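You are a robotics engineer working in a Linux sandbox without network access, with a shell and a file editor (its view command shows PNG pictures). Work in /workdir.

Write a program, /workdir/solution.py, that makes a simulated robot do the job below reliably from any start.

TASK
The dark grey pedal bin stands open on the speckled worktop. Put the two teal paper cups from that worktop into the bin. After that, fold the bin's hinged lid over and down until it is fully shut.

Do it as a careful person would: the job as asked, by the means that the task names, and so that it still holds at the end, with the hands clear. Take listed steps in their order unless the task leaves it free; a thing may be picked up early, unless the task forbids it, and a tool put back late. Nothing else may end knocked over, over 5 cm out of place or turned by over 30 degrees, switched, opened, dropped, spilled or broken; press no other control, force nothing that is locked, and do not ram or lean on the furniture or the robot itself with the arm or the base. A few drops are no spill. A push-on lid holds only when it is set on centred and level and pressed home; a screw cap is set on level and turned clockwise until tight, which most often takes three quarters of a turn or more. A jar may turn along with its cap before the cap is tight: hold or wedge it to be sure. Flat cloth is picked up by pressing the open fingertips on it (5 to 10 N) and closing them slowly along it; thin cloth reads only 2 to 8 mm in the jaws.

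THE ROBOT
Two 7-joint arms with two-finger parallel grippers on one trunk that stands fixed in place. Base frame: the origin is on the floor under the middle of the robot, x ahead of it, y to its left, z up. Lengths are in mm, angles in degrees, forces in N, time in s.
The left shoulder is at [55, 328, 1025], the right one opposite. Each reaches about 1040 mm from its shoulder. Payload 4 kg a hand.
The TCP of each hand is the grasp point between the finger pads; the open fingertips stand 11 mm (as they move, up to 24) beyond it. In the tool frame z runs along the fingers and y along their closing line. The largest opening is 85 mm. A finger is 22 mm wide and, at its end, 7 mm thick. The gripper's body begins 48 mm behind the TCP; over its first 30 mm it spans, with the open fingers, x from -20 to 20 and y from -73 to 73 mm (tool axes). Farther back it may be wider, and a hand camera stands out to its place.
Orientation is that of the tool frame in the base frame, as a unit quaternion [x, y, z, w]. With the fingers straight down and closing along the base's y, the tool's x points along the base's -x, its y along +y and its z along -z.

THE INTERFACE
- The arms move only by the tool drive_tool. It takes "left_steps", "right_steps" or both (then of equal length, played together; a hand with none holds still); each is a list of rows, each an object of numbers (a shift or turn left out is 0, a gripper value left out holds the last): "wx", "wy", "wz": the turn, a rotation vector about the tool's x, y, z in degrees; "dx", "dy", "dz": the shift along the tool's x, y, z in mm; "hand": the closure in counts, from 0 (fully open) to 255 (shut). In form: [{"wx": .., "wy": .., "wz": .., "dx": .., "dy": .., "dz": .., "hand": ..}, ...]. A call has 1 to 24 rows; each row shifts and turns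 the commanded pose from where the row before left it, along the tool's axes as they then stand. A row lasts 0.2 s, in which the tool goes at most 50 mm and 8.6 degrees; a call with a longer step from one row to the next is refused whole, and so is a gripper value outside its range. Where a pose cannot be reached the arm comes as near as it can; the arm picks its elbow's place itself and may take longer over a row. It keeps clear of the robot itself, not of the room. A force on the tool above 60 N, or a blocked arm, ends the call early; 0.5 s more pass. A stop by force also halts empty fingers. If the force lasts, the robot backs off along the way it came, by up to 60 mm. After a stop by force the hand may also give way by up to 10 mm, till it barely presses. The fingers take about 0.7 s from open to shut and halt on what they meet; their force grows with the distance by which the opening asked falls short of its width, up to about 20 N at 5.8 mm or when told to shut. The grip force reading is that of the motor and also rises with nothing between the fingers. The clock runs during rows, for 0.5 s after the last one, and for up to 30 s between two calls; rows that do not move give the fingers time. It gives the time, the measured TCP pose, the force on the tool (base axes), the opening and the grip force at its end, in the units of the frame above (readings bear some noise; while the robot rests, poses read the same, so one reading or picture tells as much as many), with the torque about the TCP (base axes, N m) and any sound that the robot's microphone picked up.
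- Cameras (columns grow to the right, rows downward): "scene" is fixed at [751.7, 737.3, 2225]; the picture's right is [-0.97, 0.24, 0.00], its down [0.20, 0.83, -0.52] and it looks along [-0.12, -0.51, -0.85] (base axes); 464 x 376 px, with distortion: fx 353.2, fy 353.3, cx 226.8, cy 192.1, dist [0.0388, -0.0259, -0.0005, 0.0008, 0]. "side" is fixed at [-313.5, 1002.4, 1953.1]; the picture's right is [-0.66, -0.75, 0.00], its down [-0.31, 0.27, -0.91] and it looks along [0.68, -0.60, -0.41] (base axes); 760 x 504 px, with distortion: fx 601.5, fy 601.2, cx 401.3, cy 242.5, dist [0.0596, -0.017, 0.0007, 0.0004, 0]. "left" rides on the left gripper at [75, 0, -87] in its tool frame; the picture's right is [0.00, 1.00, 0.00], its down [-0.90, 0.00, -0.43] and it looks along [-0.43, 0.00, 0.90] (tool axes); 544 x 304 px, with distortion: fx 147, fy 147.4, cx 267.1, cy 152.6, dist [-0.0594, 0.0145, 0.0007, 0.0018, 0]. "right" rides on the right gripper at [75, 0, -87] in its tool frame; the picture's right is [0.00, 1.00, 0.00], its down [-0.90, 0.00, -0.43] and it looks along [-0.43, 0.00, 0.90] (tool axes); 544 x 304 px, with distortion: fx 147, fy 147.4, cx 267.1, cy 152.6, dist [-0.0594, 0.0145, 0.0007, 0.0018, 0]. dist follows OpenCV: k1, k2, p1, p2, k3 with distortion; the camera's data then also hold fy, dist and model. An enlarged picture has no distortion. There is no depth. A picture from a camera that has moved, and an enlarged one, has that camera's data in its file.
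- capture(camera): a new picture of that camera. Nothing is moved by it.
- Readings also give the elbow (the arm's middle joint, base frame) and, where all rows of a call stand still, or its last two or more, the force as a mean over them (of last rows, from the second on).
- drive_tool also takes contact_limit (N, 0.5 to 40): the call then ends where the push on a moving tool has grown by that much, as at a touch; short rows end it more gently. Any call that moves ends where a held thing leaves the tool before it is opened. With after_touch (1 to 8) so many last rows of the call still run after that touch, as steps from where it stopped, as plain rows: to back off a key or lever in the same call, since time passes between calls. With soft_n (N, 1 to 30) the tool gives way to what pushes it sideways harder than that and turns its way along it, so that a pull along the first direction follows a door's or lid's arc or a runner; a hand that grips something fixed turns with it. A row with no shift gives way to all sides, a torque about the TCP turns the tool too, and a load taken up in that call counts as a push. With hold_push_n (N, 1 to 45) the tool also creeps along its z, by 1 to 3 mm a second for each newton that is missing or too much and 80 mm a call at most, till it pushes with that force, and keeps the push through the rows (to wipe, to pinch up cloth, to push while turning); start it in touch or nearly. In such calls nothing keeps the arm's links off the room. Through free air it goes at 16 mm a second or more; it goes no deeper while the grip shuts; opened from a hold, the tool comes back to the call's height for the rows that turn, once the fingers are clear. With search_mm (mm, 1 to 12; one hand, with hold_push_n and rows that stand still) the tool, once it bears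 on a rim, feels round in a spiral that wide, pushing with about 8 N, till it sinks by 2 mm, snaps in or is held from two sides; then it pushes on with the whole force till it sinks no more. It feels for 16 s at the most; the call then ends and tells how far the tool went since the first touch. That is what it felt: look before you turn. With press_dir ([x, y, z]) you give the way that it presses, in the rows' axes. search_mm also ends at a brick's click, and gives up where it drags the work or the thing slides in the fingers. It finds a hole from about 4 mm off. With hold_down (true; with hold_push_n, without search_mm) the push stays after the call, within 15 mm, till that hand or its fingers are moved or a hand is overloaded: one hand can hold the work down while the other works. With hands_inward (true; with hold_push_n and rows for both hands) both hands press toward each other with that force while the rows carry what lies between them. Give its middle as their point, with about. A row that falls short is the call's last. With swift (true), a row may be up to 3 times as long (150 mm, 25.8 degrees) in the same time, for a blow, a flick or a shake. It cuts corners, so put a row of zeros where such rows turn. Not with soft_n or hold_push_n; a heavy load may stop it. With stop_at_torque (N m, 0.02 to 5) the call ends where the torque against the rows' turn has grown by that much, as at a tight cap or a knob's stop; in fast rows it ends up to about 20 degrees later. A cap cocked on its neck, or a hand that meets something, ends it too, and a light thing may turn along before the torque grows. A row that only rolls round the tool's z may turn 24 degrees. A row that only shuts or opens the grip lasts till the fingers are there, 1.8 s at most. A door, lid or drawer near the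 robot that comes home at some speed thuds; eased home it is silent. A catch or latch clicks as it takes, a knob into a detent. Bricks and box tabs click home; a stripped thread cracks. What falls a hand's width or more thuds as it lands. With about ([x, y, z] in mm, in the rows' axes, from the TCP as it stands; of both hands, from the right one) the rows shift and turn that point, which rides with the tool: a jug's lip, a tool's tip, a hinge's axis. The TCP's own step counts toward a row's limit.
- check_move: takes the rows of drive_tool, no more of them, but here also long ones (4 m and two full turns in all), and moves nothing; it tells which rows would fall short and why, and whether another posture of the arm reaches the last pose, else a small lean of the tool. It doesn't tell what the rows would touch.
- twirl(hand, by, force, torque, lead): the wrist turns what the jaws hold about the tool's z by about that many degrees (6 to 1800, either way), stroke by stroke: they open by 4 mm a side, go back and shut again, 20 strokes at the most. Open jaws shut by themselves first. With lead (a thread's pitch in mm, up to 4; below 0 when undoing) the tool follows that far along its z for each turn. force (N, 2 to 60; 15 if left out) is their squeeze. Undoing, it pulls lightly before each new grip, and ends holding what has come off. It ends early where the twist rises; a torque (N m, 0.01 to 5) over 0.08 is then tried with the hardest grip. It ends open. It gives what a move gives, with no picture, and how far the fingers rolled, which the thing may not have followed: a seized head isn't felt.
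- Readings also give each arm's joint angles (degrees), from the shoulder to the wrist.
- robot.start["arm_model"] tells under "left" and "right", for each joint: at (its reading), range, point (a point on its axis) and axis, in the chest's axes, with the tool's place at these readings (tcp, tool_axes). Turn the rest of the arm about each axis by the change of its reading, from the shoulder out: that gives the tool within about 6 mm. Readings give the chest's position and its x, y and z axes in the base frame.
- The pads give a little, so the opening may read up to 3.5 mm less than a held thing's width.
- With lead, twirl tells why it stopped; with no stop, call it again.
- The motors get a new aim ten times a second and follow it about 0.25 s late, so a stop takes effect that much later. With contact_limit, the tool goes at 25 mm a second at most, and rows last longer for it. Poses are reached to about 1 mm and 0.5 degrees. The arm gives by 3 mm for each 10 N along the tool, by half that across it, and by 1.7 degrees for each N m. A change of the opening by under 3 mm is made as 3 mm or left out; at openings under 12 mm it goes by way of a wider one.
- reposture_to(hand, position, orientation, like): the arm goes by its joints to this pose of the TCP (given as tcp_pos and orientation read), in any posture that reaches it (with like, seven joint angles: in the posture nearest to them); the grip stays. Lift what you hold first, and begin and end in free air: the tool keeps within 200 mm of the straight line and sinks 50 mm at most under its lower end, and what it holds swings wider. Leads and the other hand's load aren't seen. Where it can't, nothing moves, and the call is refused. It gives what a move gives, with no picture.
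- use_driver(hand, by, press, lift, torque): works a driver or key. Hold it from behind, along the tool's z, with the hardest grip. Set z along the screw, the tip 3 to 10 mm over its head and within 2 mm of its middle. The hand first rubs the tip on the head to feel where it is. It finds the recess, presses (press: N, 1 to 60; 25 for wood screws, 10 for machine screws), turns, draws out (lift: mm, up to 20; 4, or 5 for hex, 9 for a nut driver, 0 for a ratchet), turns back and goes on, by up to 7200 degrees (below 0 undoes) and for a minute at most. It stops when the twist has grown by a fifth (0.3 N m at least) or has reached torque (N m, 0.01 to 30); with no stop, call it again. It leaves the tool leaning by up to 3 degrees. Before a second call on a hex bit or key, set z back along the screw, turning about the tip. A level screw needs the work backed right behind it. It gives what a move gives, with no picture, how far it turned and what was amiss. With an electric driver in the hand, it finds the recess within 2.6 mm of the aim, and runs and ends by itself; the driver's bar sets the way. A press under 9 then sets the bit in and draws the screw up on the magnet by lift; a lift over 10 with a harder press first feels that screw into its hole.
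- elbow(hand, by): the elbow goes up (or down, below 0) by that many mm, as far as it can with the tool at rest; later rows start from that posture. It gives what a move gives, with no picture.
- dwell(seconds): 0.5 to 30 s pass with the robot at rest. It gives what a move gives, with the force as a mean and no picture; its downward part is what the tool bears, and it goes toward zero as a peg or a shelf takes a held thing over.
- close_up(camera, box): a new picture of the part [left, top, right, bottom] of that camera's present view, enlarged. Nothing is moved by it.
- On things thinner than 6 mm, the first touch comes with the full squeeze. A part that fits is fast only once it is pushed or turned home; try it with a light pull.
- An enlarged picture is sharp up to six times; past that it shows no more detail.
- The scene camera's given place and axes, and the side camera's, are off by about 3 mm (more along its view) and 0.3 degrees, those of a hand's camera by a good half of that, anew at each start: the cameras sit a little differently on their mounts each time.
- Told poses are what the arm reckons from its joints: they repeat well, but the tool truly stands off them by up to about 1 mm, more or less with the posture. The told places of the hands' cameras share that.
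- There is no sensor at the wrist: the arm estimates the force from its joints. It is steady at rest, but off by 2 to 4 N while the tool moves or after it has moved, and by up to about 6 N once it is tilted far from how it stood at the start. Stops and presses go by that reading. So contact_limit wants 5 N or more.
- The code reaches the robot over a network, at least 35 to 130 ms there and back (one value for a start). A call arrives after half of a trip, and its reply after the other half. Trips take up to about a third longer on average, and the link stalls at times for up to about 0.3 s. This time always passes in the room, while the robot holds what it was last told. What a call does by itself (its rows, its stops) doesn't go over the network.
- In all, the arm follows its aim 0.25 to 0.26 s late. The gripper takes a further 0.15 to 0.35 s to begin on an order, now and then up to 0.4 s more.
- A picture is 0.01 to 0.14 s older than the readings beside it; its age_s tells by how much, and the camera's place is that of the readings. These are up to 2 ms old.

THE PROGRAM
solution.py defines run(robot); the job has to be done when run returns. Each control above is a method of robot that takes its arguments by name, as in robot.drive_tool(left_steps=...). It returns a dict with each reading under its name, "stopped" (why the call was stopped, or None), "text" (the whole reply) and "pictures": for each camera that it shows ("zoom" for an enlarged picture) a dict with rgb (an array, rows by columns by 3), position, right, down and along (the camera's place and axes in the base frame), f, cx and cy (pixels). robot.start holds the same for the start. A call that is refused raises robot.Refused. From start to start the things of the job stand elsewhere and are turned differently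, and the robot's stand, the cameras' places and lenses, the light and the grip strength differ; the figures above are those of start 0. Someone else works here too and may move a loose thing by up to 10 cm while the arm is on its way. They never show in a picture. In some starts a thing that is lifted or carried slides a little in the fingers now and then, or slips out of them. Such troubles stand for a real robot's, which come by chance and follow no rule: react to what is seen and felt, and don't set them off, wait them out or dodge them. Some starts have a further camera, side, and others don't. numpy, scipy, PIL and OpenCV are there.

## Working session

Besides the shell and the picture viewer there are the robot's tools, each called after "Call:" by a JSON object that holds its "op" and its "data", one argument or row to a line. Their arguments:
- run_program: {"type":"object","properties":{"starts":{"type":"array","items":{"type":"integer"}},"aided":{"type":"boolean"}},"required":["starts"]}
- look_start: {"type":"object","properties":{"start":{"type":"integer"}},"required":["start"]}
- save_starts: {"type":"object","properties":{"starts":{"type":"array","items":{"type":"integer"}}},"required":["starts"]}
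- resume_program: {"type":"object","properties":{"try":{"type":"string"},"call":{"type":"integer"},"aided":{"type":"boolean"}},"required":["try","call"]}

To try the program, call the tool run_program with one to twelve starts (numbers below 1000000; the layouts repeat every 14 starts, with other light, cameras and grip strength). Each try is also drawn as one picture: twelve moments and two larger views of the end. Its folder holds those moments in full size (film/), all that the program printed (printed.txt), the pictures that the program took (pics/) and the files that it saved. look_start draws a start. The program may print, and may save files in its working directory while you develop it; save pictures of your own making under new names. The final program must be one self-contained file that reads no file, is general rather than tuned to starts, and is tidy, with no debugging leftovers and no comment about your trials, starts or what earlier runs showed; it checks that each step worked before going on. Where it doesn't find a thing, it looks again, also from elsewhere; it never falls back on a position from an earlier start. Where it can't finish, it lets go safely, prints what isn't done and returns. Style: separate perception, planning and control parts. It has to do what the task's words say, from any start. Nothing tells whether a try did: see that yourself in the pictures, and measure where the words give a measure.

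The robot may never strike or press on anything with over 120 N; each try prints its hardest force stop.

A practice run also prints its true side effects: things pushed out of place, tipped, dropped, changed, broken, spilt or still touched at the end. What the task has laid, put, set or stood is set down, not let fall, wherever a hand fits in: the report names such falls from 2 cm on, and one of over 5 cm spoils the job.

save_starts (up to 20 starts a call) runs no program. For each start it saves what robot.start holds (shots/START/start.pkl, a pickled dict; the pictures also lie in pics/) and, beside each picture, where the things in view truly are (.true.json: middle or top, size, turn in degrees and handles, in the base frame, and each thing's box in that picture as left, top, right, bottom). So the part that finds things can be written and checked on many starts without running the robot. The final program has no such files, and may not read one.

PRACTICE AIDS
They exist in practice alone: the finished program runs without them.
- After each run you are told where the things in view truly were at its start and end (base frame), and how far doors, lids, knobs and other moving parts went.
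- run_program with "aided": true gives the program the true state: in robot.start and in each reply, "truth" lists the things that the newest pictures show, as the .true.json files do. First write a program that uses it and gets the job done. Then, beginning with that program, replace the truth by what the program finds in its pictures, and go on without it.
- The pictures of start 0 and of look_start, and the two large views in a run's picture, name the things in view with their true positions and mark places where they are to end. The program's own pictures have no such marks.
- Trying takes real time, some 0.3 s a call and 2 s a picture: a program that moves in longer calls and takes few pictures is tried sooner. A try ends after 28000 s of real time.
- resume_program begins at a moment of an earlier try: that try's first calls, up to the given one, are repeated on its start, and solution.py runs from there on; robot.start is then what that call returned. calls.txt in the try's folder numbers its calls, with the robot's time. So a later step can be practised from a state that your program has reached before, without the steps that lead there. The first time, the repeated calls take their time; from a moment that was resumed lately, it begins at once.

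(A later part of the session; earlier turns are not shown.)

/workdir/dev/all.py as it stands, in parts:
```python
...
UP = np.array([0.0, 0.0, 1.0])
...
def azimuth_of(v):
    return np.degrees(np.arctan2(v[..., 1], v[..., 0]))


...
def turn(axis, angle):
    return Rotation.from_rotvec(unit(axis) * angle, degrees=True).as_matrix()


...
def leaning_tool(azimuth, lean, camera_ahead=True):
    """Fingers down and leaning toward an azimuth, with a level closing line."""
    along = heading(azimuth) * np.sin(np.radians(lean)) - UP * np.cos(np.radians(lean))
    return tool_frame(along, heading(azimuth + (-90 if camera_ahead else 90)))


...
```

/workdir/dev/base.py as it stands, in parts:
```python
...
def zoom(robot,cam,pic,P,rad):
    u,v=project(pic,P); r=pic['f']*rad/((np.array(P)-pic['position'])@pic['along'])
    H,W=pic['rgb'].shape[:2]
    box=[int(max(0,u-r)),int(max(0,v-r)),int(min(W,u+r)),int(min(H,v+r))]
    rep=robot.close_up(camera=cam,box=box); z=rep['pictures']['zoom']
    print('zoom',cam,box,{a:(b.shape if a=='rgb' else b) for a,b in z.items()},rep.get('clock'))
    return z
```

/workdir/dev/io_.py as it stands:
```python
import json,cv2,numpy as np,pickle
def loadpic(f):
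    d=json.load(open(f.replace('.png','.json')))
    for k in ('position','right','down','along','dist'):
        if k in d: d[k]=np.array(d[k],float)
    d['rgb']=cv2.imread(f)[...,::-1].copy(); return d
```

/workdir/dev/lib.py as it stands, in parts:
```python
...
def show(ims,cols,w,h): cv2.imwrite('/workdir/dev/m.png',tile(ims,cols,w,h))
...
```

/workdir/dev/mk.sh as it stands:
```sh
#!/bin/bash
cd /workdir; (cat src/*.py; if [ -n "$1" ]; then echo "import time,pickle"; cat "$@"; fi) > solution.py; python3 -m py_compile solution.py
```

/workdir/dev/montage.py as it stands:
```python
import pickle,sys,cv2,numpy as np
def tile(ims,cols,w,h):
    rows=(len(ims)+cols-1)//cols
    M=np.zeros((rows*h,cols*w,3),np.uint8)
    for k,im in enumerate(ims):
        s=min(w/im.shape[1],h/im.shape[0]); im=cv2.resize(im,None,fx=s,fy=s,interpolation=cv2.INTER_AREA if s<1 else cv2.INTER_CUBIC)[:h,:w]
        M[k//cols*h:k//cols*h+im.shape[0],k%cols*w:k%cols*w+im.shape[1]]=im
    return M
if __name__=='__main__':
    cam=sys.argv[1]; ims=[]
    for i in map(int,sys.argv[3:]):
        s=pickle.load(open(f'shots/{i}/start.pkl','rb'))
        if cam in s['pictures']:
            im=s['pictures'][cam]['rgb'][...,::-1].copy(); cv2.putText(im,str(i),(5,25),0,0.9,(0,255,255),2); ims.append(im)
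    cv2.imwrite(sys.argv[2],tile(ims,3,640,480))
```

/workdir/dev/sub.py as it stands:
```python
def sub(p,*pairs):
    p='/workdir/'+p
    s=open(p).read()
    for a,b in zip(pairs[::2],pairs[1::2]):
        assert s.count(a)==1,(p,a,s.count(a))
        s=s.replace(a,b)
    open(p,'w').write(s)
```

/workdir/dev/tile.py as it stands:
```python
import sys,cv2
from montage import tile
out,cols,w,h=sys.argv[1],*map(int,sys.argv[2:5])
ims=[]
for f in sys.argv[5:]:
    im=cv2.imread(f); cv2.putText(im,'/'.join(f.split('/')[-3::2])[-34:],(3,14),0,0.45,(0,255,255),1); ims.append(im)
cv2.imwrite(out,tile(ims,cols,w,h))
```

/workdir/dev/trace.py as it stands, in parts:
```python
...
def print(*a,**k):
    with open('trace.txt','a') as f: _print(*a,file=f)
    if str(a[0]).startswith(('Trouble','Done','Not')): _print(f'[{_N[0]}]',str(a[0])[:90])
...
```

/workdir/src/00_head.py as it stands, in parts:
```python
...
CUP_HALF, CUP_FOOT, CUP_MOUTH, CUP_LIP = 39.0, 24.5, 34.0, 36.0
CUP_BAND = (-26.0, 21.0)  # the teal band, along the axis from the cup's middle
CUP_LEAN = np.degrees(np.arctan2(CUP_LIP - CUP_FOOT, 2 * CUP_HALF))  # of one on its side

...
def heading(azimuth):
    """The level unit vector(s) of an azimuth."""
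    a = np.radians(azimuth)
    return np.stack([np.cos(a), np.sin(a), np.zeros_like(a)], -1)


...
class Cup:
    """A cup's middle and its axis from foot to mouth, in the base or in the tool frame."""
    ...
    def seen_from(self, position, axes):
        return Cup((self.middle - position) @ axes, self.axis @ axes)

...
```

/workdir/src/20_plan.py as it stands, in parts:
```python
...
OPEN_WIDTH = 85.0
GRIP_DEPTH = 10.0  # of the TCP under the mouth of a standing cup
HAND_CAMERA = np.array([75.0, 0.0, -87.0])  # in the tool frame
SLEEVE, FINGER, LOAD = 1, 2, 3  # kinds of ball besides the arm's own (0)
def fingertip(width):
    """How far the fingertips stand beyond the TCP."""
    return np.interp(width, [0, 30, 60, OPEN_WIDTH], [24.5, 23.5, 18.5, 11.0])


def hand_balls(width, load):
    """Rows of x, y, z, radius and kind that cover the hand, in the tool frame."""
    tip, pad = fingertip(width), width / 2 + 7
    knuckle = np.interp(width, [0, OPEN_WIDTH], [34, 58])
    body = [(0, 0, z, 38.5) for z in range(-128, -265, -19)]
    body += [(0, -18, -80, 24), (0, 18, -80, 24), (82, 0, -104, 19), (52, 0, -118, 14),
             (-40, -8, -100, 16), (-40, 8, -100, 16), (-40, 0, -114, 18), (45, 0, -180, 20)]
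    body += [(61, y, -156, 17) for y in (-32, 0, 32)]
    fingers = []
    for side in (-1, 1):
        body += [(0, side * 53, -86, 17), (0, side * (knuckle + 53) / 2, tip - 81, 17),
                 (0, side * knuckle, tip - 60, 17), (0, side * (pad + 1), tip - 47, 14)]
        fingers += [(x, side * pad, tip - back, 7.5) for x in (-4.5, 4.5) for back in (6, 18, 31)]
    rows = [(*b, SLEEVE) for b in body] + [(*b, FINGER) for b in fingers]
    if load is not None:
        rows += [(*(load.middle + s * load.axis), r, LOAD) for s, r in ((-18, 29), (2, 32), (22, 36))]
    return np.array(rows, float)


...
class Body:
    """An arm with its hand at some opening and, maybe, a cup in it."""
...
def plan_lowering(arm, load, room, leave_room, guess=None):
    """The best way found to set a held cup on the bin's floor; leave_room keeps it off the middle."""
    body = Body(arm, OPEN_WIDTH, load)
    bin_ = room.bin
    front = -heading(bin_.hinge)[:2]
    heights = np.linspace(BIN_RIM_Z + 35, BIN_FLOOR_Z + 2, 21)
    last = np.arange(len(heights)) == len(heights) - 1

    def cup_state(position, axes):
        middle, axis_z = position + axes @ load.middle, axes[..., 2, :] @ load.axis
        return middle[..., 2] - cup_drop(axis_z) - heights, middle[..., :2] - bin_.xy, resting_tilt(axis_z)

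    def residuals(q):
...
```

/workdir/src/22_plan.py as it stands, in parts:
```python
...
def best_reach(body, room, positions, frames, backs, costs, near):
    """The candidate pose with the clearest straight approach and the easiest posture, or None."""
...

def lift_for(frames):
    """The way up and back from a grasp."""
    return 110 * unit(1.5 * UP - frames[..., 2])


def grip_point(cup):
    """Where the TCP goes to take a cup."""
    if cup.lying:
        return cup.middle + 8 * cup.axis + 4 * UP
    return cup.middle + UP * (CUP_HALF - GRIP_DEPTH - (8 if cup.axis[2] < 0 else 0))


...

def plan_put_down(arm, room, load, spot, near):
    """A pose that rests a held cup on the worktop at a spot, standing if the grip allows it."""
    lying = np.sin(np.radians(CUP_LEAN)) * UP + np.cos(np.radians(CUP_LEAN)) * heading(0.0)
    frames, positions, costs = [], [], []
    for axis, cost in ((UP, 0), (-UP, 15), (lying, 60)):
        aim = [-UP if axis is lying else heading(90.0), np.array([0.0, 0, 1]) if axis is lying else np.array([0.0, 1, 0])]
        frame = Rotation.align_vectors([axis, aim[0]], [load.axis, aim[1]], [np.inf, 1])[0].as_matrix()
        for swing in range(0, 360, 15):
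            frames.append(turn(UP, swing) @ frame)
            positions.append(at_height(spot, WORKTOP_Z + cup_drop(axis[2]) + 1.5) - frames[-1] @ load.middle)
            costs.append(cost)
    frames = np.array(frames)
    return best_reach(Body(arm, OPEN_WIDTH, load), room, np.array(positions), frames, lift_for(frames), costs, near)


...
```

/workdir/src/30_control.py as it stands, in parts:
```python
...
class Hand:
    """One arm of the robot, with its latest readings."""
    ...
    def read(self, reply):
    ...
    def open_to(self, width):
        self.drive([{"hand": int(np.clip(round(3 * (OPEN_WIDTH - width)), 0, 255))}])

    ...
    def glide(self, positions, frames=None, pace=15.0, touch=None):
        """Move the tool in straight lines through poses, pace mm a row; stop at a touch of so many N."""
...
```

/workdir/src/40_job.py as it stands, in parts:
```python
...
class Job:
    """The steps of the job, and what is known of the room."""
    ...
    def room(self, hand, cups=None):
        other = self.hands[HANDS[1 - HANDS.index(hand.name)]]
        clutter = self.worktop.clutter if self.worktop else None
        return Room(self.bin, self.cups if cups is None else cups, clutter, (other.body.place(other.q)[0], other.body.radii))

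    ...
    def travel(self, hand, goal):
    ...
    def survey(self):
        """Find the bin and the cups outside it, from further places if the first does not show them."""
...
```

```bash
cd /workdir; for r in 015 016 017 018 019 024 025 026 027; do echo "== $r"; tail -n 28 runs/${r}_*/solution.py | cut -c1-220 | tail -n 22; echo "--"; head -c 2500 runs/${r}_*/printed.txt; done 2>&1 | head -300
```

```text
== 015
        except Trouble as trouble:
            print(f"Trouble: {trouble}.")
            troubled, troubles = True, troubles + 1
    if job.shut:
        print("Done: both cups are in the bin and its lid is shut.")
    else:
        job.give_up()
import time,pickle
def run(robot):
    np.set_printoptions(precision=1,suppress=True,linewidth=170)
    print(robot.start['text'][:1500])
    s=robot.start
    def rd(r): 
        print(r['clock'],r['right_tcp_pos'],r['right_gripper_width'],r['right_grasp_force'],r['right_ft_force'],r['stopped'],[t['centre'] for t in r.get('truth',[]) if 'cup' in t['name']] if isinstance(r.get('truth'),lis
    A=Rotation.from_quat(s['right_orientation']).as_matrix()
    d=unit(1.5*UP-A[:,2])@A
    rd(s)
    rd(robot.close_up(camera='right',box=[180,100,360,300]) | s)
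    for k in range(8):
        r=robot.drive_tool(right_steps=[dict(dx=9*d[0],dy=9*d[1],dz=9*d[2])]); rd(r)
        z=robot.close_up(camera='right',box=[180,100,360,300])
        print('    ',str(z.get('truth'))[:200])
--
clock: 139.8
left_tcp_pos: [395.0, 340.0, 1399.7]
left_orientation: [0.881, -0.117, 0.455, 0.061]
left_ft_force: [1.2, 1.6, 0.2]
left_mean force: [1.19, 1.59, 0.24]
left_ft_torque: [-0.11, 0.34, -0.36]
left_gripper_width: 85.2
left_grasp_force: 0.1
left_joint angles: [-106.5, 35.8, -154.5, 79.7, 39.1, 79.9, -17.9]
left_elbow: [-26.1, 559.0, 1368.1]
right_tcp_pos: [565.2, 61.8, 979.8]
right_orientation: [0.982, 0.066, 0.174, -0.007]
right_ft_force: [-1.1, -0.2, 3.6]
right_mean force: [-0.84, -0.1, 2.82]
right_ft_torque: [-0.13, -0.07, -0.05]
right_gripper_width: 59.5
right_grasp_force: 4.2
right_joint angles: [-106.9, -54.5, -103.0, 69.1, -52.1, 71.9, 0.1]
right_elbow: [148.0, 4.9, 1263.9]
right joints allow a turn about the tool's z of: [180.0, -210.0]
chest position: [-0.1, 0.0, 1024.6]
chest axes: [[1.0, 0.0, 0.0001], [0.0, 1.0, 0.0], [-0.0001, 0.0, 1.0]]
139.8 [565.2, 61.8, 979.8] 59.5 4.2 [-1.1, -0.2, 3.6] None [[578.0, -353.0, 973.0], [563.0, 62.0, 949.0]]
139.8 [565.2, 61.8, 979.8] 59.5 4.2 [-1.1, -0.2, 3.6] None [[578.0, -353.0, 973.0], [563.0, 62.0, 949.0]]
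141.1 [564.0, 60.8, 986.6] 58.8 3.5 [-0.2, -1.2, -1.4] None [[578.0, -353.0, 973.0], [563.0, 61.0, 957.0]]
     [{'name': 'spare paper cup', 'centre': [578.0, -353.0, 973.0], 'size': [70.0, 69.0, 78.0], 'yaw': 71.0, 'tilt': 0, 'foot_top_z': [934.0, 1012.0]}, {'name': 'pedal bin', 'centre': [604.0, -316.0, 1082.
141.9 [562.5, 60.7, 995.6] 58.8 3.2 [-0.5, -1.1, -0.2] None [[578.0, -353.0, 973.0], [561.0, 61.0, 965.0]]
     [{'name': 'spare paper cup', 'centre': [578.0, -353.0, 973.0], 'size': [70.0, 69.0, 78.0], 'yaw': 71.0, 'tilt': 0, 'foot_top_z': [934.0, 1012.0]}, {'name': 'pedal bin', 'centre': [604.0, -316.0, 1082.
142.8 [561.8, 60.1, 1004.6] 58.8 3.6 [-1.3, -0.5, -0.2] None [[578.0, -353.0, 973.0], [560.0, 60.0, 975.0]]
     [{'name': 'spare paper cup', 'centre': [578.0, -353.0, 973.0], 'size': [70.0, 69.0, 78.0], 'yaw': 71.0, 'tilt': 0, 'foot_top_z': [934.0, 1012.0]}, {'name': 'pedal bin', 'centre': [604.0, -316.0, 1082.
143.6 [559.7, 60.0, 1014.0] 58.8 3.6 [0.7, -0.4, -0.8] None [[578.0, -353.0, 973.0], [558.0, 60.0, 984.0]]
     [{'name': 'spare paper cup', 'centre': [578.0, -353.0, 973.0], 'size': [70.0, 69.0, 78.0], 'yaw': 71.0, 'tilt': 0, 'foot_top_z': [934.0, 1012.0]}, {'name': 'pedal bin', 'centre': [604.0, -316.0, 1082.
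144.4 [559.2, 58.8, 1022.6] 58.8 3.9 [-0.9, -0.8, -1.0] None [[578.0, -353.0, 973.0], [558.0, 59.0, 993.0]]
     [{'name': 'spare paper cup', 'centre': [578.0, -353.== 016
            job.recover() if troubled else job.step()
            troubled = False
        except Trouble as trouble:
            print(f"Trouble: {trouble}.")
            troubled, troubles = True, troubles + 1
    if job.shut:
        print("Done: both cups are in the bin and its lid is shut.")
    else:
        job.give_up()
import time,pickle
def run(robot):
    s=robot.start
    def rd(r): 
        print(r['clock'],r['right_tcp_pos'],r['right_gripper_width'],r['right_grasp_force'],r['right_ft_force'],r['stopped'],[(t['centre'],t['tilt']) for t in r.get('truth',[]) if 'cup' in t['name']][1:])
    A=Rotation.from_quat(s['right_orientation']).as_matrix()
    d=unit(1.5*UP-A[:,2])@A*8.5
    rd(s)
    r=robot.drive_tool(right_steps=[dict(dx=d[0],dy=d[1],dz=d[2])]*13); rd(r)
    print(r['text'][:300])
    for k in range(3):
        robot.close_up(camera='right',box=[180,100,360,300])
        rd(robot.dwell(seconds=0.5))
--
139.8 [565.2, 61.8, 979.8] 59.5 4.2 [-1.1, -0.2, 3.6] None []
141.1 [560.3, 60.4, 1013.6] 58.0 0.0 [0.2, -0.5, -1.7] stopped in row 5 (right hand): the held thing left the tool; the commanded pose is now the measured one []
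clock: 141.1
left_tcp_pos: [395.1, 340.1, 1399.6]
left_orientation: [0.881, -0.117, 0.455, 0.061]
left_ft_force: [1.2, 1.7, 0.2]
left_ft_torque: [-0.11, 0.34, -0.36]
left_gripper_width: 85.2
left_grasp_force: 0.1
left_joint angles: [-106.5, 35.8, -154.5, 79.7, 39.1, 79.9, -17.9]
left_elbow: [-26.1, 
142.2 [560.4, 60.4, 1013.6] 58.0 0.1 [0.3, -0.7, -1.8] None []
143.3 [560.4, 60.4, 1013.6] 58.0 0.0 [0.3, -0.8, -1.7] None []
144.5 [560.4, 60.4, 1013.6] 58.0 0.2 [0.3, -0.7, -1.7] None []
== 017
        except Trouble as trouble:
            print(f"Trouble: {trouble}.")
            troubled, troubles = True, troubles + 1
    if job.shut:
        print("Done: both cups are in the bin and its lid is shut.")
    else:
        job.give_up()
import time,pickle
def run(robot):
    s=robot.start
    def rd(r): 
        print(r['clock'],r['right_tcp_pos'],r['right_gripper_width'],r['right_grasp_force'],r['right_ft_force'],r['stopped'],[(t['centre'],t['tilt'],t['size']) for t in r.get('truth',[]) if 'cup' in t['name']][-1:])
    A=Rotation.from_quat(s['right_orientation']).as_matrix()
    d=unit(1.5*UP-A[:,2])@A*8.5
    rd(s)
    for w in (54,50):
        rd(robot.drive_tool(right_steps=[dict(hand=3*(85-w))]))
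    r=robot.drive_tool(right_steps=[dict(dx=d[0],dy=d[1],dz=d[2])]*13); rd(r)
    robot.close_up(camera='right',box=[180,100,360,300])
    for w in (46,42,38,30):
        rd(robot.drive_tool(right_steps=[dict(hand=3*(85-w))]))
    robot.close_up(camera='right',box=[180,100,360,300])
--
139.8 [565.2, 61.8, 979.8] 59.5 4.2 [-1.1, -0.2, 3.6] None [([563.0, 62.0, 949.0], 0, [70.0, 69.0, 78.0])]
140.9 [565.1, 60.8, 979.5] 56.5 6.0 [-1.9, -0.2, 4.3] None [([564.0, 60.0, 949.0], 0, [70.0, 69.0, 78.0])]
142.1 [565.1, 60.7, 980.0] 52.8 8.8 [-2.1, -0.3, 5.4] None [([564.0, 61.0, 949.0], 0, [70.0, 69.0, 78.0])]
146.0 [550.3, 59.8, 1086.7] 52.5 7.9 [-0.7, -1.5, -0.1] None [([549.0, 59.0, 1056.0], 0, [70.0, 69.0, 78.0])]
147.1 [551.0, 60.5, 1086.6] 48.8 10.4 [-1.0, -1.7, 0.5] None [([550.0, 60.0, 1055.0], 0, [70.0, 69.0, 78.0])]
148.0 [551.0, 60.5, 1086.6] 46.0 12.4 [-0.9, -1.7, 0.5] None [([550.0, 60.0, 1055.0], 0, [70.0, 69.0, 78.0])]
149.0 [551.0, 60.5, 1086.6] 42.0 13.3 [-0.9, -1.6, 0.5] None [([550.0, 60.0, 1054.0], 0, [70.0, 69.0, 78.0])]
150.9 [551.0, 60.5, 1086.6] 34.8 16.7 [-0.9, -1.7, 0.6] None [([550.0, 60.0, 1053.0], 0, [70.0, 69.0, 78.0])]
== 018
        except Trouble as trouble:
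            print(f"Trouble: {trouble}.")
            troubled, troubles = True, troubles + 1
    if job.shut:
        print("Done: both cups are in the bin and its lid is shut.")
    else:
        job.give_up()
import time,pickle
def run(robot):
    s=robot.start
    def rd(r): 
        print(r['clock'],r['right_tcp_pos'],r['right_gripper_width'],r['right_grasp_force'],r['right_ft_force'],r['stopped'],[(t['centre'],t['tilt']) for t in r.get('truth',[]) if 'cup' in t['name']][-1:])
    A=Rotation.from_quat(s['right_orientation']).as_matrix()
    d=unit(1.5*UP-A[:,2])@A*8.5
    def cyc(n):
        for k in range(n):
            r=robot.drive_tool(right_steps=[dict(dx=d[0],dy=d[1],dz=d[2])]*10); rd(r)
            if r['stopped']: return
            r=robot.drive_tool(right_steps=[dict(dx=-d[0],dy=-d[1],dz=-d[2])]*10); rd(r)
            if r['stopped']: return
    for w in (54,50): robot.drive_tool(right_steps=[dict(dx=0)]*3)
    cyc(5)
--
144.7 [553.5, 59.8, 1062.5] 58.8 4.1 [-1.2, -1.5, -0.7] None [([552.0, 60.0, 1033.0], 0)]
147.4 [565.6, 60.7, 977.8] 58.8 3.4 [-0.1, -1.3, 2.2] None [([564.0, 60.0, 949.0], 0)]
149.9 [553.9, 59.6, 1062.2] 58.8 3.6 [-0.6, -0.7, -0.6] None [([552.0, 60.0, 1033.0], 0)]
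152.5 [564.9, 61.1, 977.8] 58.8 3.4 [0.2, -1.0, 2.4] None [([563.0, 61.0, 949.0], 0)]
155.1 [553.5, 59.5, 1062.1] 58.8 3.8 [1.2, -1.2, -1.2] None [([552.0, 59.0, 1034.0], 0)]
157.8 [565.3, 61.2, 977.8] 58.8 3.7 [-1.0, -0.6, 1.2] None [([563.0, 61.0, 949.0], 0)]
160.3 [553.4, 59.3, 1061.6] 58.8 3.9 [-0.4, -1.6, -0.5] None [([552.0, 59.0, 1033.0], 0)]
162.9 [565.6, 60.9, 977.4] 58.5 3.3 [-0.2, -1.4, 1.7] None [([564.0, 61.0, 949.0], 0)]
165.4 [553.6, 59.2, 1062.1] 58.8 3.1 [-0.7, -0.8, 0.4] None [([552.0, 59.0, 1034.0], 0)]
168.0 [565.4, 60.4, 977.5] 58.5 3.1 [0.1, -0.5, 1.5] None [([563.0, 60.0, 949.0], 0)]
== 019
        except Trouble as trouble:
            print(f"Trouble: {trouble}.")
            troubled, troubles = True, troubles + 1
    if job.shut:
        print("Done: both cups are in the bin and its lid is shut.")
    else:
        job.give_up()
import time,pickle
def run(robot):
    s=robot.start
    def rd(r): 
        print(r['clock'],r['right_tcp_pos'],r['right_gripper_width'],r['right_grasp_force'],r['right_ft_force'],r['stopped'],[(t['centre'],t['tilt']) for t in r.get('truth',[]) if 'cup' in t['name']][-1:])
    A=Rotation.from_quat(s['right_orientation']).as_matrix()
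    d=unit(1.5*UP-A[:,2])@A*8.5
    def cyc(n):
        for k in range(n):
            r=robot.drive_tool(right_steps=[dict(dx=d[0],dy=d[1],dz=d[2])]*10); rd(r)
            if r['stopped']: return
            r=robot.drive_tool(right_steps=[dict(dx=-d[0],dy=-d[1],dz=-d[2])]*10); rd(r)
            if r['stopped']: return
    for w in (54,50): rd(robot.drive_tool(right_steps=[dict(hand=3*(85-w))]))
    cyc(5)
--
140.9 [565.1, 60.8, 979.5] 56.5 6.0 [-1.9, -0.2, 4.3] None [([564.0, 60.0, 949.0], 0)]
142.1 [565.1, 60.7, 980.0] 52.8 8.8 [-2.1, -0.3, 5.4] None [([564.0, 61.0, 949.0], 0)]
144.8 [553.3, 59.7, 1061.6] 52.5 7.9 [-0.9, -1.9, -1.2] None [([552.0, 59.0, 1031.0], 0)]
147.4 [565.3, 60.5, 978.6] 52.0 7.8 [-0.3, -0.1, 2.1] None [([564.0, 60.0, 949.0], 0)]
149.9 [553.7, 59.7, 1062.0] 52.5 7.6 [-1.1, -0.4, 0.2] None [([552.0, 59.0, 1033.0], 0)]
152.5 [565.3, 61.3, 978.2] 52.5 7.8 [-0.3, -0.9, 2.8] None [([564.0, 61.0, 949.0], 0)]
155.1 [554.0, 59.5, 1062.1] 52.5 7.5 [-0.1, -0.9, -0.5] None [([552.0, 59.0, 1033.0], 0)]
157.6 [565.5, 60.6, 978.1] 52.5 8.0 [-1.1, -1.0, 2.0] None [([564.0, 61.0, 949.0], 0)]
160.2 [554.0, 59.3, 1062.0] 52.5 8.0 [-0.2, -1.7, 0.3] None [([553.0, 59.0, 1033.0], 0)]
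162.7 [565.1, 60.6, 977.8] 52.5 7.9 [-0.7, -0.7, 2.7] None [([564.0, 61.0, 949.0], 0)]
165.4 [553.3, 59.8, 1062.0] 52.5 7.8 [-0.1, -2.1, 0.0] None [([552.0, 60.0, 1033.0], 0)]
168.0 [565.4, 60.6, 977.8] 52.5 7.7 [-0.2, 0.1, 1.0] None [([564.0, 60.0, 949.0], 0)]
== 024
    troubled, troubles = False, 0
    while not job.shut and troubles < MOST_TROUBLES and job.relays < 6:
        try:
            job.recover() if troubled else job.step()
            troubled = False
        except Trouble as trouble:
            print(f"Trouble: {trouble}.")
            troubled, troubles = True, troubles + 1
    if job.shut:
        print("Done: both cups are in the bin and its lid is shut.")
    else:
        job.give_up()
import time,pickle
W=57.4
def run(robot):
    s=robot.start
    def rd(r): 
        print(r['clock'],r['right_tcp_pos'],r['right_gripper_width'],r['right_grasp_force'],r['right_ft_force'],r['stopped'],[(t['centre'],t['tilt']) for t in r.get('truth',[]) if 'cup' in t['name']][-1:])
    s=robot.drive_tool(right_steps=[dict(hand=round(3*(85-W)))]); rd(s)
    A=Rotation.from_quat(s['right_orientation']).as_matrix()
    d=unit(1.5*UP-A[:,2])@A*8.5
    r=robot.drive_tool(right_steps=[dict(dx=d[0],dy=d[1],dz=d[2])]*13); rd(r)
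--
139.8 [565.0, 61.7, 980.0] 58.8 4.4 [-1.0, 0.0, 3.9] None [([563.0, 62.0, 949.0], 0)]
143.1 [550.1, 59.2, 1086.9] 58.8 3.9 [-0.5, -0.7, 0.2] None [([548.0, 59.0, 1056.0], 0)]
== 025
    troubled, troubles = False, 0
    while not job.shut and troubles < MOST_TROUBLES and job.relays < 6:
        try:
            job.recover() if troubled else job.step()
            troubled = False
        except Trouble as trouble:
            print(f"Trouble: {trouble}.")
            troubled, troubles = True, troubles + 1
    if job.shut:
        print("Done: both cups are in the bin and its lid is shut.")
    else:
        job.give_up()
import time,pickle
W=54
def run(robot):
    s=robot.start
    def rd(r): 
        print(r['clock'],r['right_tcp_pos'],r['right_gripper_width'],r['right_grasp_force'],r['right_ft_force'],r['stopped'],[(t['centre'],t['tilt']) for t in r.get('truth',[]) if 'cup' in t['name']][-1:])
    s=robot.drive_tool(right_steps=[dict(hand=round(3*(85-W)))]); rd(s)
    A=Rotation.from_quat(s['right_orientation']).as_matrix()
    d=unit(1.5*UP-A[:,2])@A*8.5
    r=robot.drive_tool(right_steps=[dict(dx=d[0],dy=d[1],dz=d[2])]*13); rd(r)
--
139.8 [565.0, 61.7, 980.4] 56.5 6.3 [-1.0, -0.1, 4.6] None [([564.0, 62.0, 949.0], 0)]
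143.7 [550.8, 60.5, 1086.1] 57.2 1.0 [-0.7, -2.0, 0.8] None [([551.0, 63.0, 1041.0], 4)]
== 026
    troubled, troubles = False, 0
    while not job.shut and troubles < MOST_TROUBLES and job.relays < 6:
        try:
            job.recover() if troubled else job.step()
            troubled = False
        except Trouble as trouble:
            print(f"Trouble: {trouble}.")
            troubled, troubles = True, troubles + 1
    if job.shut:
        print("Done: both cups are in the bin and its lid is shut.")
    else:
        job.give_up()
import time,pickle
W=60
def run(robot):
    s=robot.start
    def rd(r): 
        print(r['clock'],r['right_tcp_pos'],r['right_gripper_width'],r['right_grasp_force'],r['right_ft_force'],r['stopped'],[(t['centre'],t['tilt']) for t in r.get('truth',[]) if 'cup' in t['name']][-1:])
    s=robot.drive_tool(right_steps=[dict(hand=round(3*(85-W)))]); rd(s)
    A=Rotation.from_quat(s['right_orientation']).as_matrix()
    d=unit(1.5*UP-A[:,2])@A*8.5
    r=robot.drive_tool(right_steps=[dict(dx=d[0],dy=d[1],dz=d[2])]*13); rd(r)
--
139.8 [565.0, 61.6, 979.3] 61.2 3.1 [-0.7, 0.1, 3.7] None [([563.0, 62.0, 949.0], 0)]
143.1 [550.8, 59.5, 1087.2] 61.2 2.4 [-1.6, -1.0, 0.2] None [([549.0, 59.0, 1058.0], 0)]
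== 027
    troubled, troubles = False, 0
    while not job.shut and troubles < MOST_TROUBLES and job.relays < 6:
        try:
            job.recover() if troubled else job.step()
            troubled = False
        except Trouble as trouble:
            print(f"Trouble: {trouble}.")
            troubled, troubles = True, troubles + 1
    if job.shut:
        print("Done: both cups are in the bin and its lid is shut.")
    else:
        job.give_up()
import time,pickle
def run(robot):
    s=robot.start
    def rd(r,w): 
        print(w,r['clock'],r['right_tcp_pos'],r['right_gripper_width'],r['right_grasp_force'],r['right_ft_force'],r['stopped'],[(t['centre'],t['tilt'],t['yaw'],t['size']) for t in r.get('truth',[]) if 'cup' in t['name'] 
    rd(s,85)
    for w in (72,68,64,60,56.5,53):
        s=robot.drive_tool(right_steps=[dict(hand=round(3*(85-w)))]); rd(s,w)
        if w<66: rd(robot.dwell(seconds=0.5),w)
        robot.close_up(camera='right',box=[180,100,360,300])
--
85 168.4 [704.7, 22.7, 978.8] 85.3 0.1 [-0.2, -0.9, 2.5] None [([705.0, 25.0, 949.0], 0, 28.0, [70.0, 69.0, 78.0])] 0
```

```bash
cd /workdir; cat > dev/x1.py <<'E'
def run(robot):
    np.set_printoptions(precision=1,suppress=True,linewidth=170)
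    s0=pickle.load(open('/workdir/shots/5/start.pkl','rb')); now=robot.start
    class R:
        start=s0; Refused=robot.Refused
        def __getattr__(s,n):
            def f(**k):
                r=getattr(robot,n)(**k); s.last=r
                if 'crack' in r['text']: print('CRACK')
                return r|{'stopped':None}
            return f
    r=R(); h=Hand(r,'right'); h.read(now)
    T=lambda:[t for t in r.last['truth'] if 'cup' in t['name'] and t['centre'][1]<100][0]
    cup=lambda:np.array(T()['centre'])
    r.dwell(seconds=0.5); r.capture(camera='right')
    c=cup()
    k=robot.check_move(right_steps=[dict(dx=0)]); print(list(k.keys())[:40], k['text'][:300])
    az=azimuth_of(h.axes[:,2])
    A=leaning_tool(az,20); y=A[:,1]
    A=turn(np.cross(UP,y),7)@A
    print(A[:,2],y)
    h.glide(c+UP*75,A); h.open_to(30)
    p=c+UP*29+y*32
    h.glide(p+UP*45,A); h.glide(p,A,pace=5,touch=10)
    def rd(): print(r.last['clock'],h.position,h.width,h.squeeze,r.last['stopped'],T()['centre'],T()['tilt'],T()['size'])
    rd()
    for w in (14,8,0):
        h.open_to(w); rd()
    r.close_up(camera='right',box=[130,60,410,300])
    for k in range(3):
        h.glide(p+UP*80,A,pace=9); rd()
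        if k==0: r.close_up(camera='right',box=[130,60,410,300])
        h.glide(p+UP*2,A,pace=9); rd()
    h.open_to(30); rd(); h.glide(p+UP*80,A); rd()
E
dev/mk.sh dev/x1.py
```

```text
(no output)
```

Call:
{"op": "resume_program", "data": {
  "try": "023_start5",
  "call": 116,
  "aided": true
}}

```text
start 5: the program ran to its end; ended at 197 s after 20 calls; force stops 0; side effects: none; picture: runs/029_start5/film.png
truly, at the start (base frame, mm): spare paper cup middle [744.0, 175.0, 949.0], turned -72.0 degrees; pedal bin middle [703.0, -215.0, 1082.0], turned -172.0 degrees; spare paper cup middle [848.0, -11.0, 949.0], turned 44.0 degrees; pedal bin lid middle [724.0, -361.0, 1384.0], turned to 94.0 degrees (shut 0.0, open 94.0); pedal middle [682.0, -66.0, 949.0], turned to -0.0 degrees (shut 0.0, open 6.0)
truly, at the end (base frame, mm): spare paper cup middle [744.0, 175.0, 949.0], turned -72.0 degrees; pedal bin middle [703.0, -215.0, 1082.0], turned -172.0 degrees; spare paper cup middle [711.0, 24.0, 949.0], turned 24.0 degrees; pedal bin lid middle [724.0, -361.0, 1384.0], turned to 94.0 degrees (shut 0.0, open 94.0); pedal middle [682.0, -66.0, 949.0], turned to -0.0 degrees (shut 0.0, open 6.0); spirit level middle [958.0, 17.0, 936.0], turned -90.0 degrees; used mixing tub middle [1000.0, 321.0, 964.0], turned -90.0 degrees
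truly, parts that move: pedal bin lid turns from 0 (shut) to 94 (open) degrees: 94 at the start, 94 to 94 on the way, 94 at the end; pedal turns from 0 (shut) to 6 (open) degrees: -0 at the start, -0 to -0 on the way, -0 at the end; top right studio unit drawer slides from 0 (shut) to 475 (open) mm: 0 at the start, 0 to 0 on the way, 0 at the end
['stopped', 'text', 'every row is in reach', 'truth', 'pictures'] every row is in reach
[ 0.3  0.2 -0.9] [ 0.2 -1.  -0. ]
176.2 [712.3  -5.9 977.3] 29.9 0.1 None [705.0, 25.0, 949.0] 0 [70.0, 69.0, 78.0]
177.6 [712.6  -5.8 977.9] 13.9 0.1 None [705.0, 25.0, 949.0] 0 [70.0, 69.0, 78.0]
178.8 [712.6  -5.8 977.9] 8.4 0.1 None [708.0, 24.0, 949.0] 0 [70.0, 69.0, 78.0]
179.9 [712.6  -5.8 977.9] 8.1 31.6 None [708.0, 24.0, 950.0] 1 [70.0, 69.0, 78.0]
182.4 [ 712.8   -6.7 1057.8] 8.1 32.2 None [708.0, 24.0, 1030.0] 1 [70.0, 69.0, 78.0]
184.9 [712.7  -5.6 980.1] 8.1 31.9 None [708.0, 25.0, 952.0] 1 [70.0, 69.0, 78.0]
187.3 [ 713.1   -6.9 1057.3] 7.5 31.9 None [708.0, 23.0, 1029.0] 1 [70.0, 69.0, 78.0]
189.7 [713.2  -5.9 980.5] 7.5 31.9 None [709.0, 24.0, 952.0] 1 [70.0, 69.0, 78.0]
192.0 [ 712.5   -6.9 1057.4] 7.5 32.0 None [708.0, 24.0, 1029.0] 1 [70.0, 69.0, 78.0]
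194.4 [712.6  -4.6 981.2] 7.5 31.9 None [708.0, 26.0, 953.0] 1 [70.0, 69.0, 78.0]
195.6 [713.   -5.6 980.8] 29.6 0.0 None [711.0, 24.0, 949.0] 0 [70.0, 69.0, 78.0]
197.4 [ 712.9   -6.2 1058. ] 29.6 0.1 None [711.0, 24.0, 949.0] 0 [70.0, 69.0, 78.0]
```

```bash
cd /workdir; ls runs/029_start5/pics runs/029_start5/film; cat dev/z.py; cd dev; python3 - <<'E'
from lib import *
fs=sorted(glob.glob('/workdir/runs/029_start5/pics/*.png'))
show([cv2.imread(f) for f in fs[-3:]],2,700,500)
E
```

```text
runs/029_start5/film:
00_166s.png
01_166s.png
02_176s.png
03_176s.png
04_176s.png
05_187s.png
06_187s.png
07_197s.png
08_197s.png
09_197s.png
10_197s.png
11_197s.png

runs/029_start5/pics:
142_right.json
142_right.png
152_zoom.json
152_zoom.png
154_zoom.json
154_zoom.png
import sys,glob,subprocess
fs=[]
for a in sys.argv[1:]:
    if '_' in a: run=a
    else: fs+=glob.glob(f'/workdir/runs/{run}/pics/{int(a):03d}_*.png')
subprocess.run(['python3','/workdir/dev/tile.py','/workdir/dev/m.png','3' if len(fs)<=9 else '4','480','330']+fs)
```

View /workdir/dev/m.png

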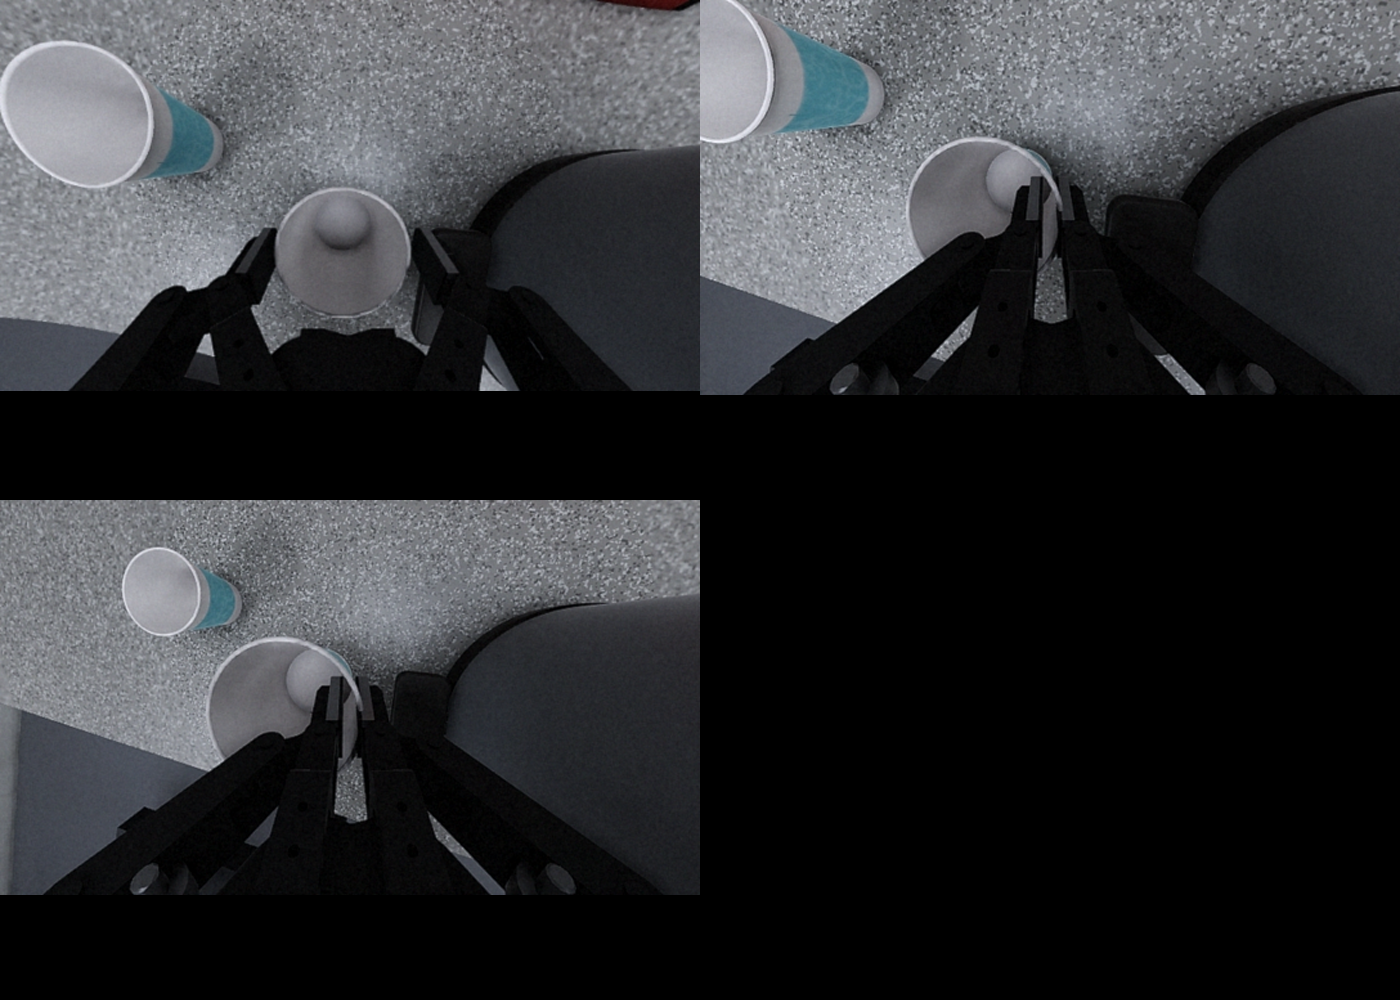

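```bash
cd /workdir/dev; cp -r ../src ../dev/src_before_pinch; python3 - <<'E'
from sub import sub
sub('src/20_plan.py',
'''GRIP_DEPTH = 10.0  # of the TCP under the mouth of a standing cup
''','''PINCH_WIDTH = 30.0  # the jaws' opening before they shut on a cup's wall
''',
'''def hand_balls(width, load):''','''def is_pinched(load):
    """Whether a cup, given in the tool frame, is held by its wall rather than across."""
    return abs(load.middle[1]) > 15


def loose_width(load):
    """The opening at which the jaws go round a cup without touching it."""
    return PINCH_WIDTH if is_pinched(load) else OPEN_WIDTH


def hand_balls(width, load):''',
'''    body = Body(arm, OPEN_WIDTH, load)
    bin_ = room.bin
    front''','''    body = Body(arm, loose_width(load), load)
    bin_ = room.bin
    front''')
s=open('../src/22_plan.py').read()
a=s.index('def grip_point'); b=s.index('def plan_put_down')
s=s[:a]+'''def pinches(cup, bearing, lean, side):
    """Tool poses, with their costs, that take a standing cup by its wall; it then hangs to one side of the jaws."""
    insertion, behind, radius = (np.interp(abs(lean), PINCH_SHAPE[0], values) for values in PINCH_SHAPE[1:])
    for swing in range(-180, 180, 20) if abs(lean) < 15 else range(-75, 76, 15):
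        axes = leaning_tool(bearing + swing, abs(lean), lean >= 0)
        outward = side * axes[:, 1]
        axes = turn(np.cross(UP, outward), CUP_TAPER) @ axes
        on_rim = cup.middle + CUP_HALF * UP + radius * outward - behind * heading(bearing + swing)
        yield on_rim + (insertion - fingertip(0)) * axes[:, 2], axes, 0.15 * abs(abs(lean) - 15) + 0.02 * abs(swing)


def spans(cup, bearing, lean):
    """Tool poses, with their costs, that take a lying or upturned cup across its body."""
    if cup.lying:
        for way, skew in itertools.product((0, 180), (0, -12, 12, -22, 22)):
            level = heading(azimuth_of(cup.axis) + way)
            axes = turn(level, skew) @ leaning_tool(azimuth_of(level), abs(lean), lean >= 0)
            yield cup.middle + 8 * cup.axis + 4 * UP, axes, 0.15 * abs(abs(lean) - 35) + 0.5 * abs(skew) + 3 * (way == 0)
    else:
        for swing in range(-180, 180, 20) if abs(lean) < 15 else range(-75, 76, 15):
            yield cup.middle + (CUP_HALF - 18) * UP, leaning_tool(bearing + swing, abs(lean), lean >= 0), 0.1 * abs(lean) + 0.02 * abs(swing)


def plan_grasp(arm, room, cup, near, leans, sides=(-1, 1)):
    """The best grasp of a cup, or None. A lean below zero has the camera behind the fingers."""
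    bearing = azimuth_of(cup.middle - arm.shoulder)
    if cup.axis[2] > 0.7:
        body, options = Body(arm, PINCH_WIDTH), [pose for lean in leans for side in sides for pose in pinches(cup, bearing, lean, side)]
    else:
        body, options = Body(arm, OPEN_WIDTH), [pose for lean in leans for pose in spans(cup, bearing, lean)]
    positions, frames, costs = map(np.array, zip(*options))
    return best_reach(body, room, positions, frames, lift_for(frames), costs, near)


'''+s[b:]
s=s.replace('''def lift_for(frames):''','''# By the fingers' lean: how far they go into the cup, and how far behind and beside its axis they cross the rim.
PINCH_SHAPE = ([0, 20, 45, 60], [30, 28, 21, 14], [0, 4, 3.5, -3], [32, 31.5, 30, 30])


def lift_for(frames):''')
s=s.replace("best_reach(Body(arm, OPEN_WIDTH, load), room","best_reach(Body(arm, loose_width(load), load), room")
open('../src/22_plan.py','w').write(s)
sub('src/00_head.py','''CUP_LEAN = ''','''CUP_TAPER = np.degrees(np.arctan2(CUP_MOUTH - CUP_FOOT, 2 * CUP_HALF))
CUP_LEAN = ''')
E
cat > x1.py <<'E'
def run(robot):
    np.set_printoptions(precision=1,suppress=True,linewidth=170)
    class R:
        start=robot.start; Refused=robot.Refused
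        def __getattr__(s,n):
            def f(**k):
                r=getattr(robot,n)(**k); s.last=r
                if 'heard' in r['text']: print([l for l in r['text'].split('\n') if 'heard' in l])
                if r['stopped']: print('STOP',r['stopped'][:70])
                return r|{'stopped':None}
            return f
    r=R(); job=Job(r); job.survey(); h=job.hands['left']
    cup=max(job.cups,key=lambda c:c.middle[1]); job.cups=[c for c in job.cups if c is not cup]
    T=lambda:min([t for t in r.last['truth'] if 'cup' in t['name']],key=lambda t:np.linalg.norm(np.array(t['centre'])[:2]-cup.middle[:2]))
    h.open_to(PINCH_WIDTH)
    for lean,side in ((0,1),(10,-1),(20,1),(30,-1),(40,1),(50,-1),(60,1),(45,-1),(-30,1)):
        cup=Cup(np.array(T()['centre'])*[1,1,0]+949*UP,UP)
        g=plan_grasp(h.arm,job.room(h),cup,h.q,[lean],[side])
        if not g: print(lean,'none'); continue
        job.travel(h,g.hover); r.capture(camera='left')
        c2=np.array(T()['centre'])*[1,1,0]+949*UP; pos=g.position+c2-cup.middle; cup=Cup(c2,UP)
        h.glide(pos+0.4*g.back,g.axes); r.close_up(camera='left',box=[130,40,410,300])
        h.glide(pos,g.axes,pace=5,touch=12); c3=np.array(T()['centre'])
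        h.open_to(0); w=h.width; f=h.squeeze
        h.glide(pos+g.back*0.7,g.axes,pace=9); r.close_up(camera='left',box=[130,40,410,300])
        L=Cup(np.array(T()['centre']),UP).seen_from(h.position,h.axes); L0=cup.seen_from(pos,g.axes)
        print(lean,side,'pushed',c3-c2,'w',w,f,'->',h.width,h.squeeze,'load',L0.middle,'change',L.middle-L0.middle,'tilt',T()['tilt'])
        h.glide(pos+UP,g.axes,pace=9); h.open_to(PINCH_WIDTH); h.glide(pos+g.back,g.axes,pace=9)
        print('     left at',np.array(T()['centre'])-c2,T()['tilt'])
E
cd ..; dev/mk.sh dev/x1.py
```

```text
(no output)
```

Call:
{"op": "run_program", "data": {
  "starts": [5,0],
  "aided": true
}}

```text
start 5: the program crashed; ended at 120 s after 90 calls; force stops 0; side effects: spare cup is still touched; picture: runs/030_start5/film.png
truly, at the start (base frame, mm): spare paper cup middle [744.0, 175.0, 949.0], turned -72.0 degrees; pedal bin middle [703.0, -215.0, 1082.0], turned -172.0 degrees; spare paper cup middle [848.0, -11.0, 949.0], turned 44.0 degrees; pedal bin lid middle [724.0, -361.0, 1384.0], turned to 94.0 degrees (shut 0.0, open 94.0); pedal middle [682.0, -66.0, 949.0], turned to -0.0 degrees (shut 0.0, open 6.0)
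truly, at the end (base frame, mm): spare paper cup middle [734.0, 108.0, 947.0], turned -77.0 degrees; pedal bin middle [703.0, -215.0, 1082.0], turned -172.0 degrees; spare paper cup middle [848.0, -11.0, 949.0], turned 44.0 degrees; pedal bin lid middle [724.0, -361.0, 1384.0], turned to 94.0 degrees (shut 0.0, open 94.0); pedal middle [682.0, -66.0, 949.0], turned to -0.0 degrees (shut 0.0, open 6.0); spirit level middle [958.0, 17.0, 936.0], turned -90.0 degrees; top right studio unit drawer middle [776.0, 349.0, 779.0], slid to 0.0 (shut 0.0, open 475.0); used mixing tub middle [1000.0, 321.0, 964.0], turned -90.0 degrees
truly, parts that move: pedal bin lid turns from 0 (shut) to 94 (open) degrees: 94 at the start, 94 to 94 on the way, 94 at the end; pedal turns from 0 (shut) to 6 (open) degrees: -0 at the start, -0 to -0 on the way, -0 at the end; top right studio unit drawer slides from 0 (shut) to 475 (open) mm: 0 at the start, 0 to 0 on the way, 0 at the end; second right studio unit drawer slides from 0 (shut) to 475 (open) mm: 0 at the start, 0 to 0 on the way, 0 at the end
0 none
10 -1 pushed [ -2. -63.   0.] w 0.0 24.9 -> 0.0 24.8 load [-5.4 26.8 37.8] change [-39.6  48.1  78.6] tilt 0
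     left at [ -2. -63.   0.] 0
20 1 pushed [0. 0. 0.] w 6.7 31.5 -> 6.7 31.8 load [-10.8 -26.6  37.8] change [-0.1 -0.1 -0.1] tilt 1
     left at [ 4. -1.  0.] 0
30 -1 pushed [0. 0. 0.] w 7.5 32.0 -> 7.5 31.4 load [-17.9  26.   38. ] change [ 0.7  0.4 -0.1] tilt 1
     left at [2. 1. 0.] 0
STOP stopped in row 9 (left hand): the held thing left the tool; the comman
40 1 pushed [0. 0. 0.] w 8.7 31.7 -> 0.0 23.4 load [-24.5 -25.4  36.9] change [-42.1  10.2  52.6] tilt 0
Traceback (most recent call last):
  File "solution.py", line 1697, in run
    h.glide(pos+UP,g.axes,pace=9); h.open_to(PINCH_WIDTH); h.glide(pos+g.back,g.axes,pace=9)
    ~~~~~~~^^^^^^^^^^^^^^^^^^^^^^
  File "solution.py", line 1312, in glide
    raise Trouble(f"the {self.name} hand fell short of its aim")
<run_path>.Trouble: the left hand fell short of its aim

start 0: the program crashed; ended at 109 s after 78 calls; force stops 0; side effects: none; picture: runs/030_start0/film.png
truly, at the start (base frame, mm): spare paper cup middle [593.0, 364.0, 949.0], turned 87.0 degrees; pedal bin middle [685.0, 99.0, 1082.0], turned -19.0 degrees; spare paper cup middle [831.0, 493.0, 949.0], turned 9.0 degrees; pedal bin lid middle [734.0, 239.0, 1384.0], turned to 94.0 degrees (shut 0.0, open 94.0); pedal middle [636.0, -43.0, 949.0], turned to -0.0 degrees (shut 0.0, open 6.0)
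truly, at the end (base frame, mm): spare paper cup middle [593.0, 364.0, 949.0], turned 87.0 degrees; pedal bin middle [685.0, 99.0, 1082.0], turned -19.0 degrees; spare paper cup middle [832.0, 494.0, 949.0], turned 10.0 degrees; pedal bin lid middle [734.0, 239.0, 1384.0], turned to 94.0 degrees (shut 0.0, open 94.0); used mixing tub middle [1000.0, 683.0, 964.0], turned -90.0 degrees; spirit level middle [958.0, 317.0, 936.0], turned -90.0 degrees; top right studio unit drawer middle [776.0, 649.0, 779.0], slid to 0.0 (shut 0.0, open 475.0)
truly, parts that move: pedal bin lid turns from 0 (shut) to 94 (open) degrees: 94 at the start, 94 to 94 on the way, 94 at the end; pedal turns from 0 (shut) to 6 (open) degrees: -0 at the start, -0 to -0 on the way, -0 at the end; top right studio unit drawer slides from 0 (shut) to 475 (open) mm: 0 at the start, 0 to 0 on the way, 0 at the end; second right studio unit drawer slides from 0 (shut) to 475 (open) mm: 0 at the start, 0 to 0 on the way, 0 at the end
0 none
10 none
20 none
30 -1 pushed [0. 0. 0.] w 7.2 20.1 -> 7.2 19.4 load [-17.9  26.   38. ] change [ 0.9 -0.   0.2] tilt 1
     left at [2. 1. 0.] 0
40 1 pushed [0. 0. 0.] w 7.6 19.9 -> 7.6 19.9 load [-24.5 -25.4  36.9] change [ 0.9 -2.3 -0. ] tilt 1
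     left at [0. 3. 0.] 0
50 -1 pushed [0. 0. 0.] w 7.6 19.6 -> 7.6 19.6 load [-31.6  25.1  34.1] change [0.4 0.9 0.3] tilt 2
Traceback (most recent call last):
  File "solution.py", line 1697, in run
    h.glide(pos+UP,g.axes,pace=9); h.open_to(PINCH_WIDTH); h.glide(pos+g.back,g.axes,pace=9)
                                                           ~~~~~~~^^^^^^^^^^^^^^^^^^^^^^^^^^
  File "solution.py", line 1312, in glide
    raise Trouble(f"the {self.name} hand fell short of its aim")
<run_path>.Trouble: the left hand fell short of its aim
```

```bash
cd /workdir; tail -n 14 runs/030_start0/calls.txt; cat > dev/x2.py <<'E'
def run(robot):
    np.set_printoptions(precision=1,suppress=True,linewidth=170)
    print(robot.start['text'][:1500])
E
dev/mk.sh dev/x2.py; cd dev; python3 - <<'E'
from lib import *
fs=sorted(glob.glob('/workdir/runs/030_start5/pics/*zoom.png'))[-8:]+sorted(glob.glob('/workdir/runs/030_start0/pics/*zoom.png'))[-4:]
show([cv2.imread(f) for f in fs],4,400,370)
E
```

```text
65 89.5 s reposture_to
66 90.4 s reposture_to
67 91.5 s reposture_to
68 92.9 s reposture_to
69 93.0 s capture
70 94.7 s drive_tool
71 94.8 s close_up
72 97.3 s drive_tool
73 98.7 s drive_tool
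74 101.3 s drive_tool
75 101.5 s close_up
76 103.9 s drive_tool
77 106.2 s drive_tool
78 109.2 s drive_tool
```

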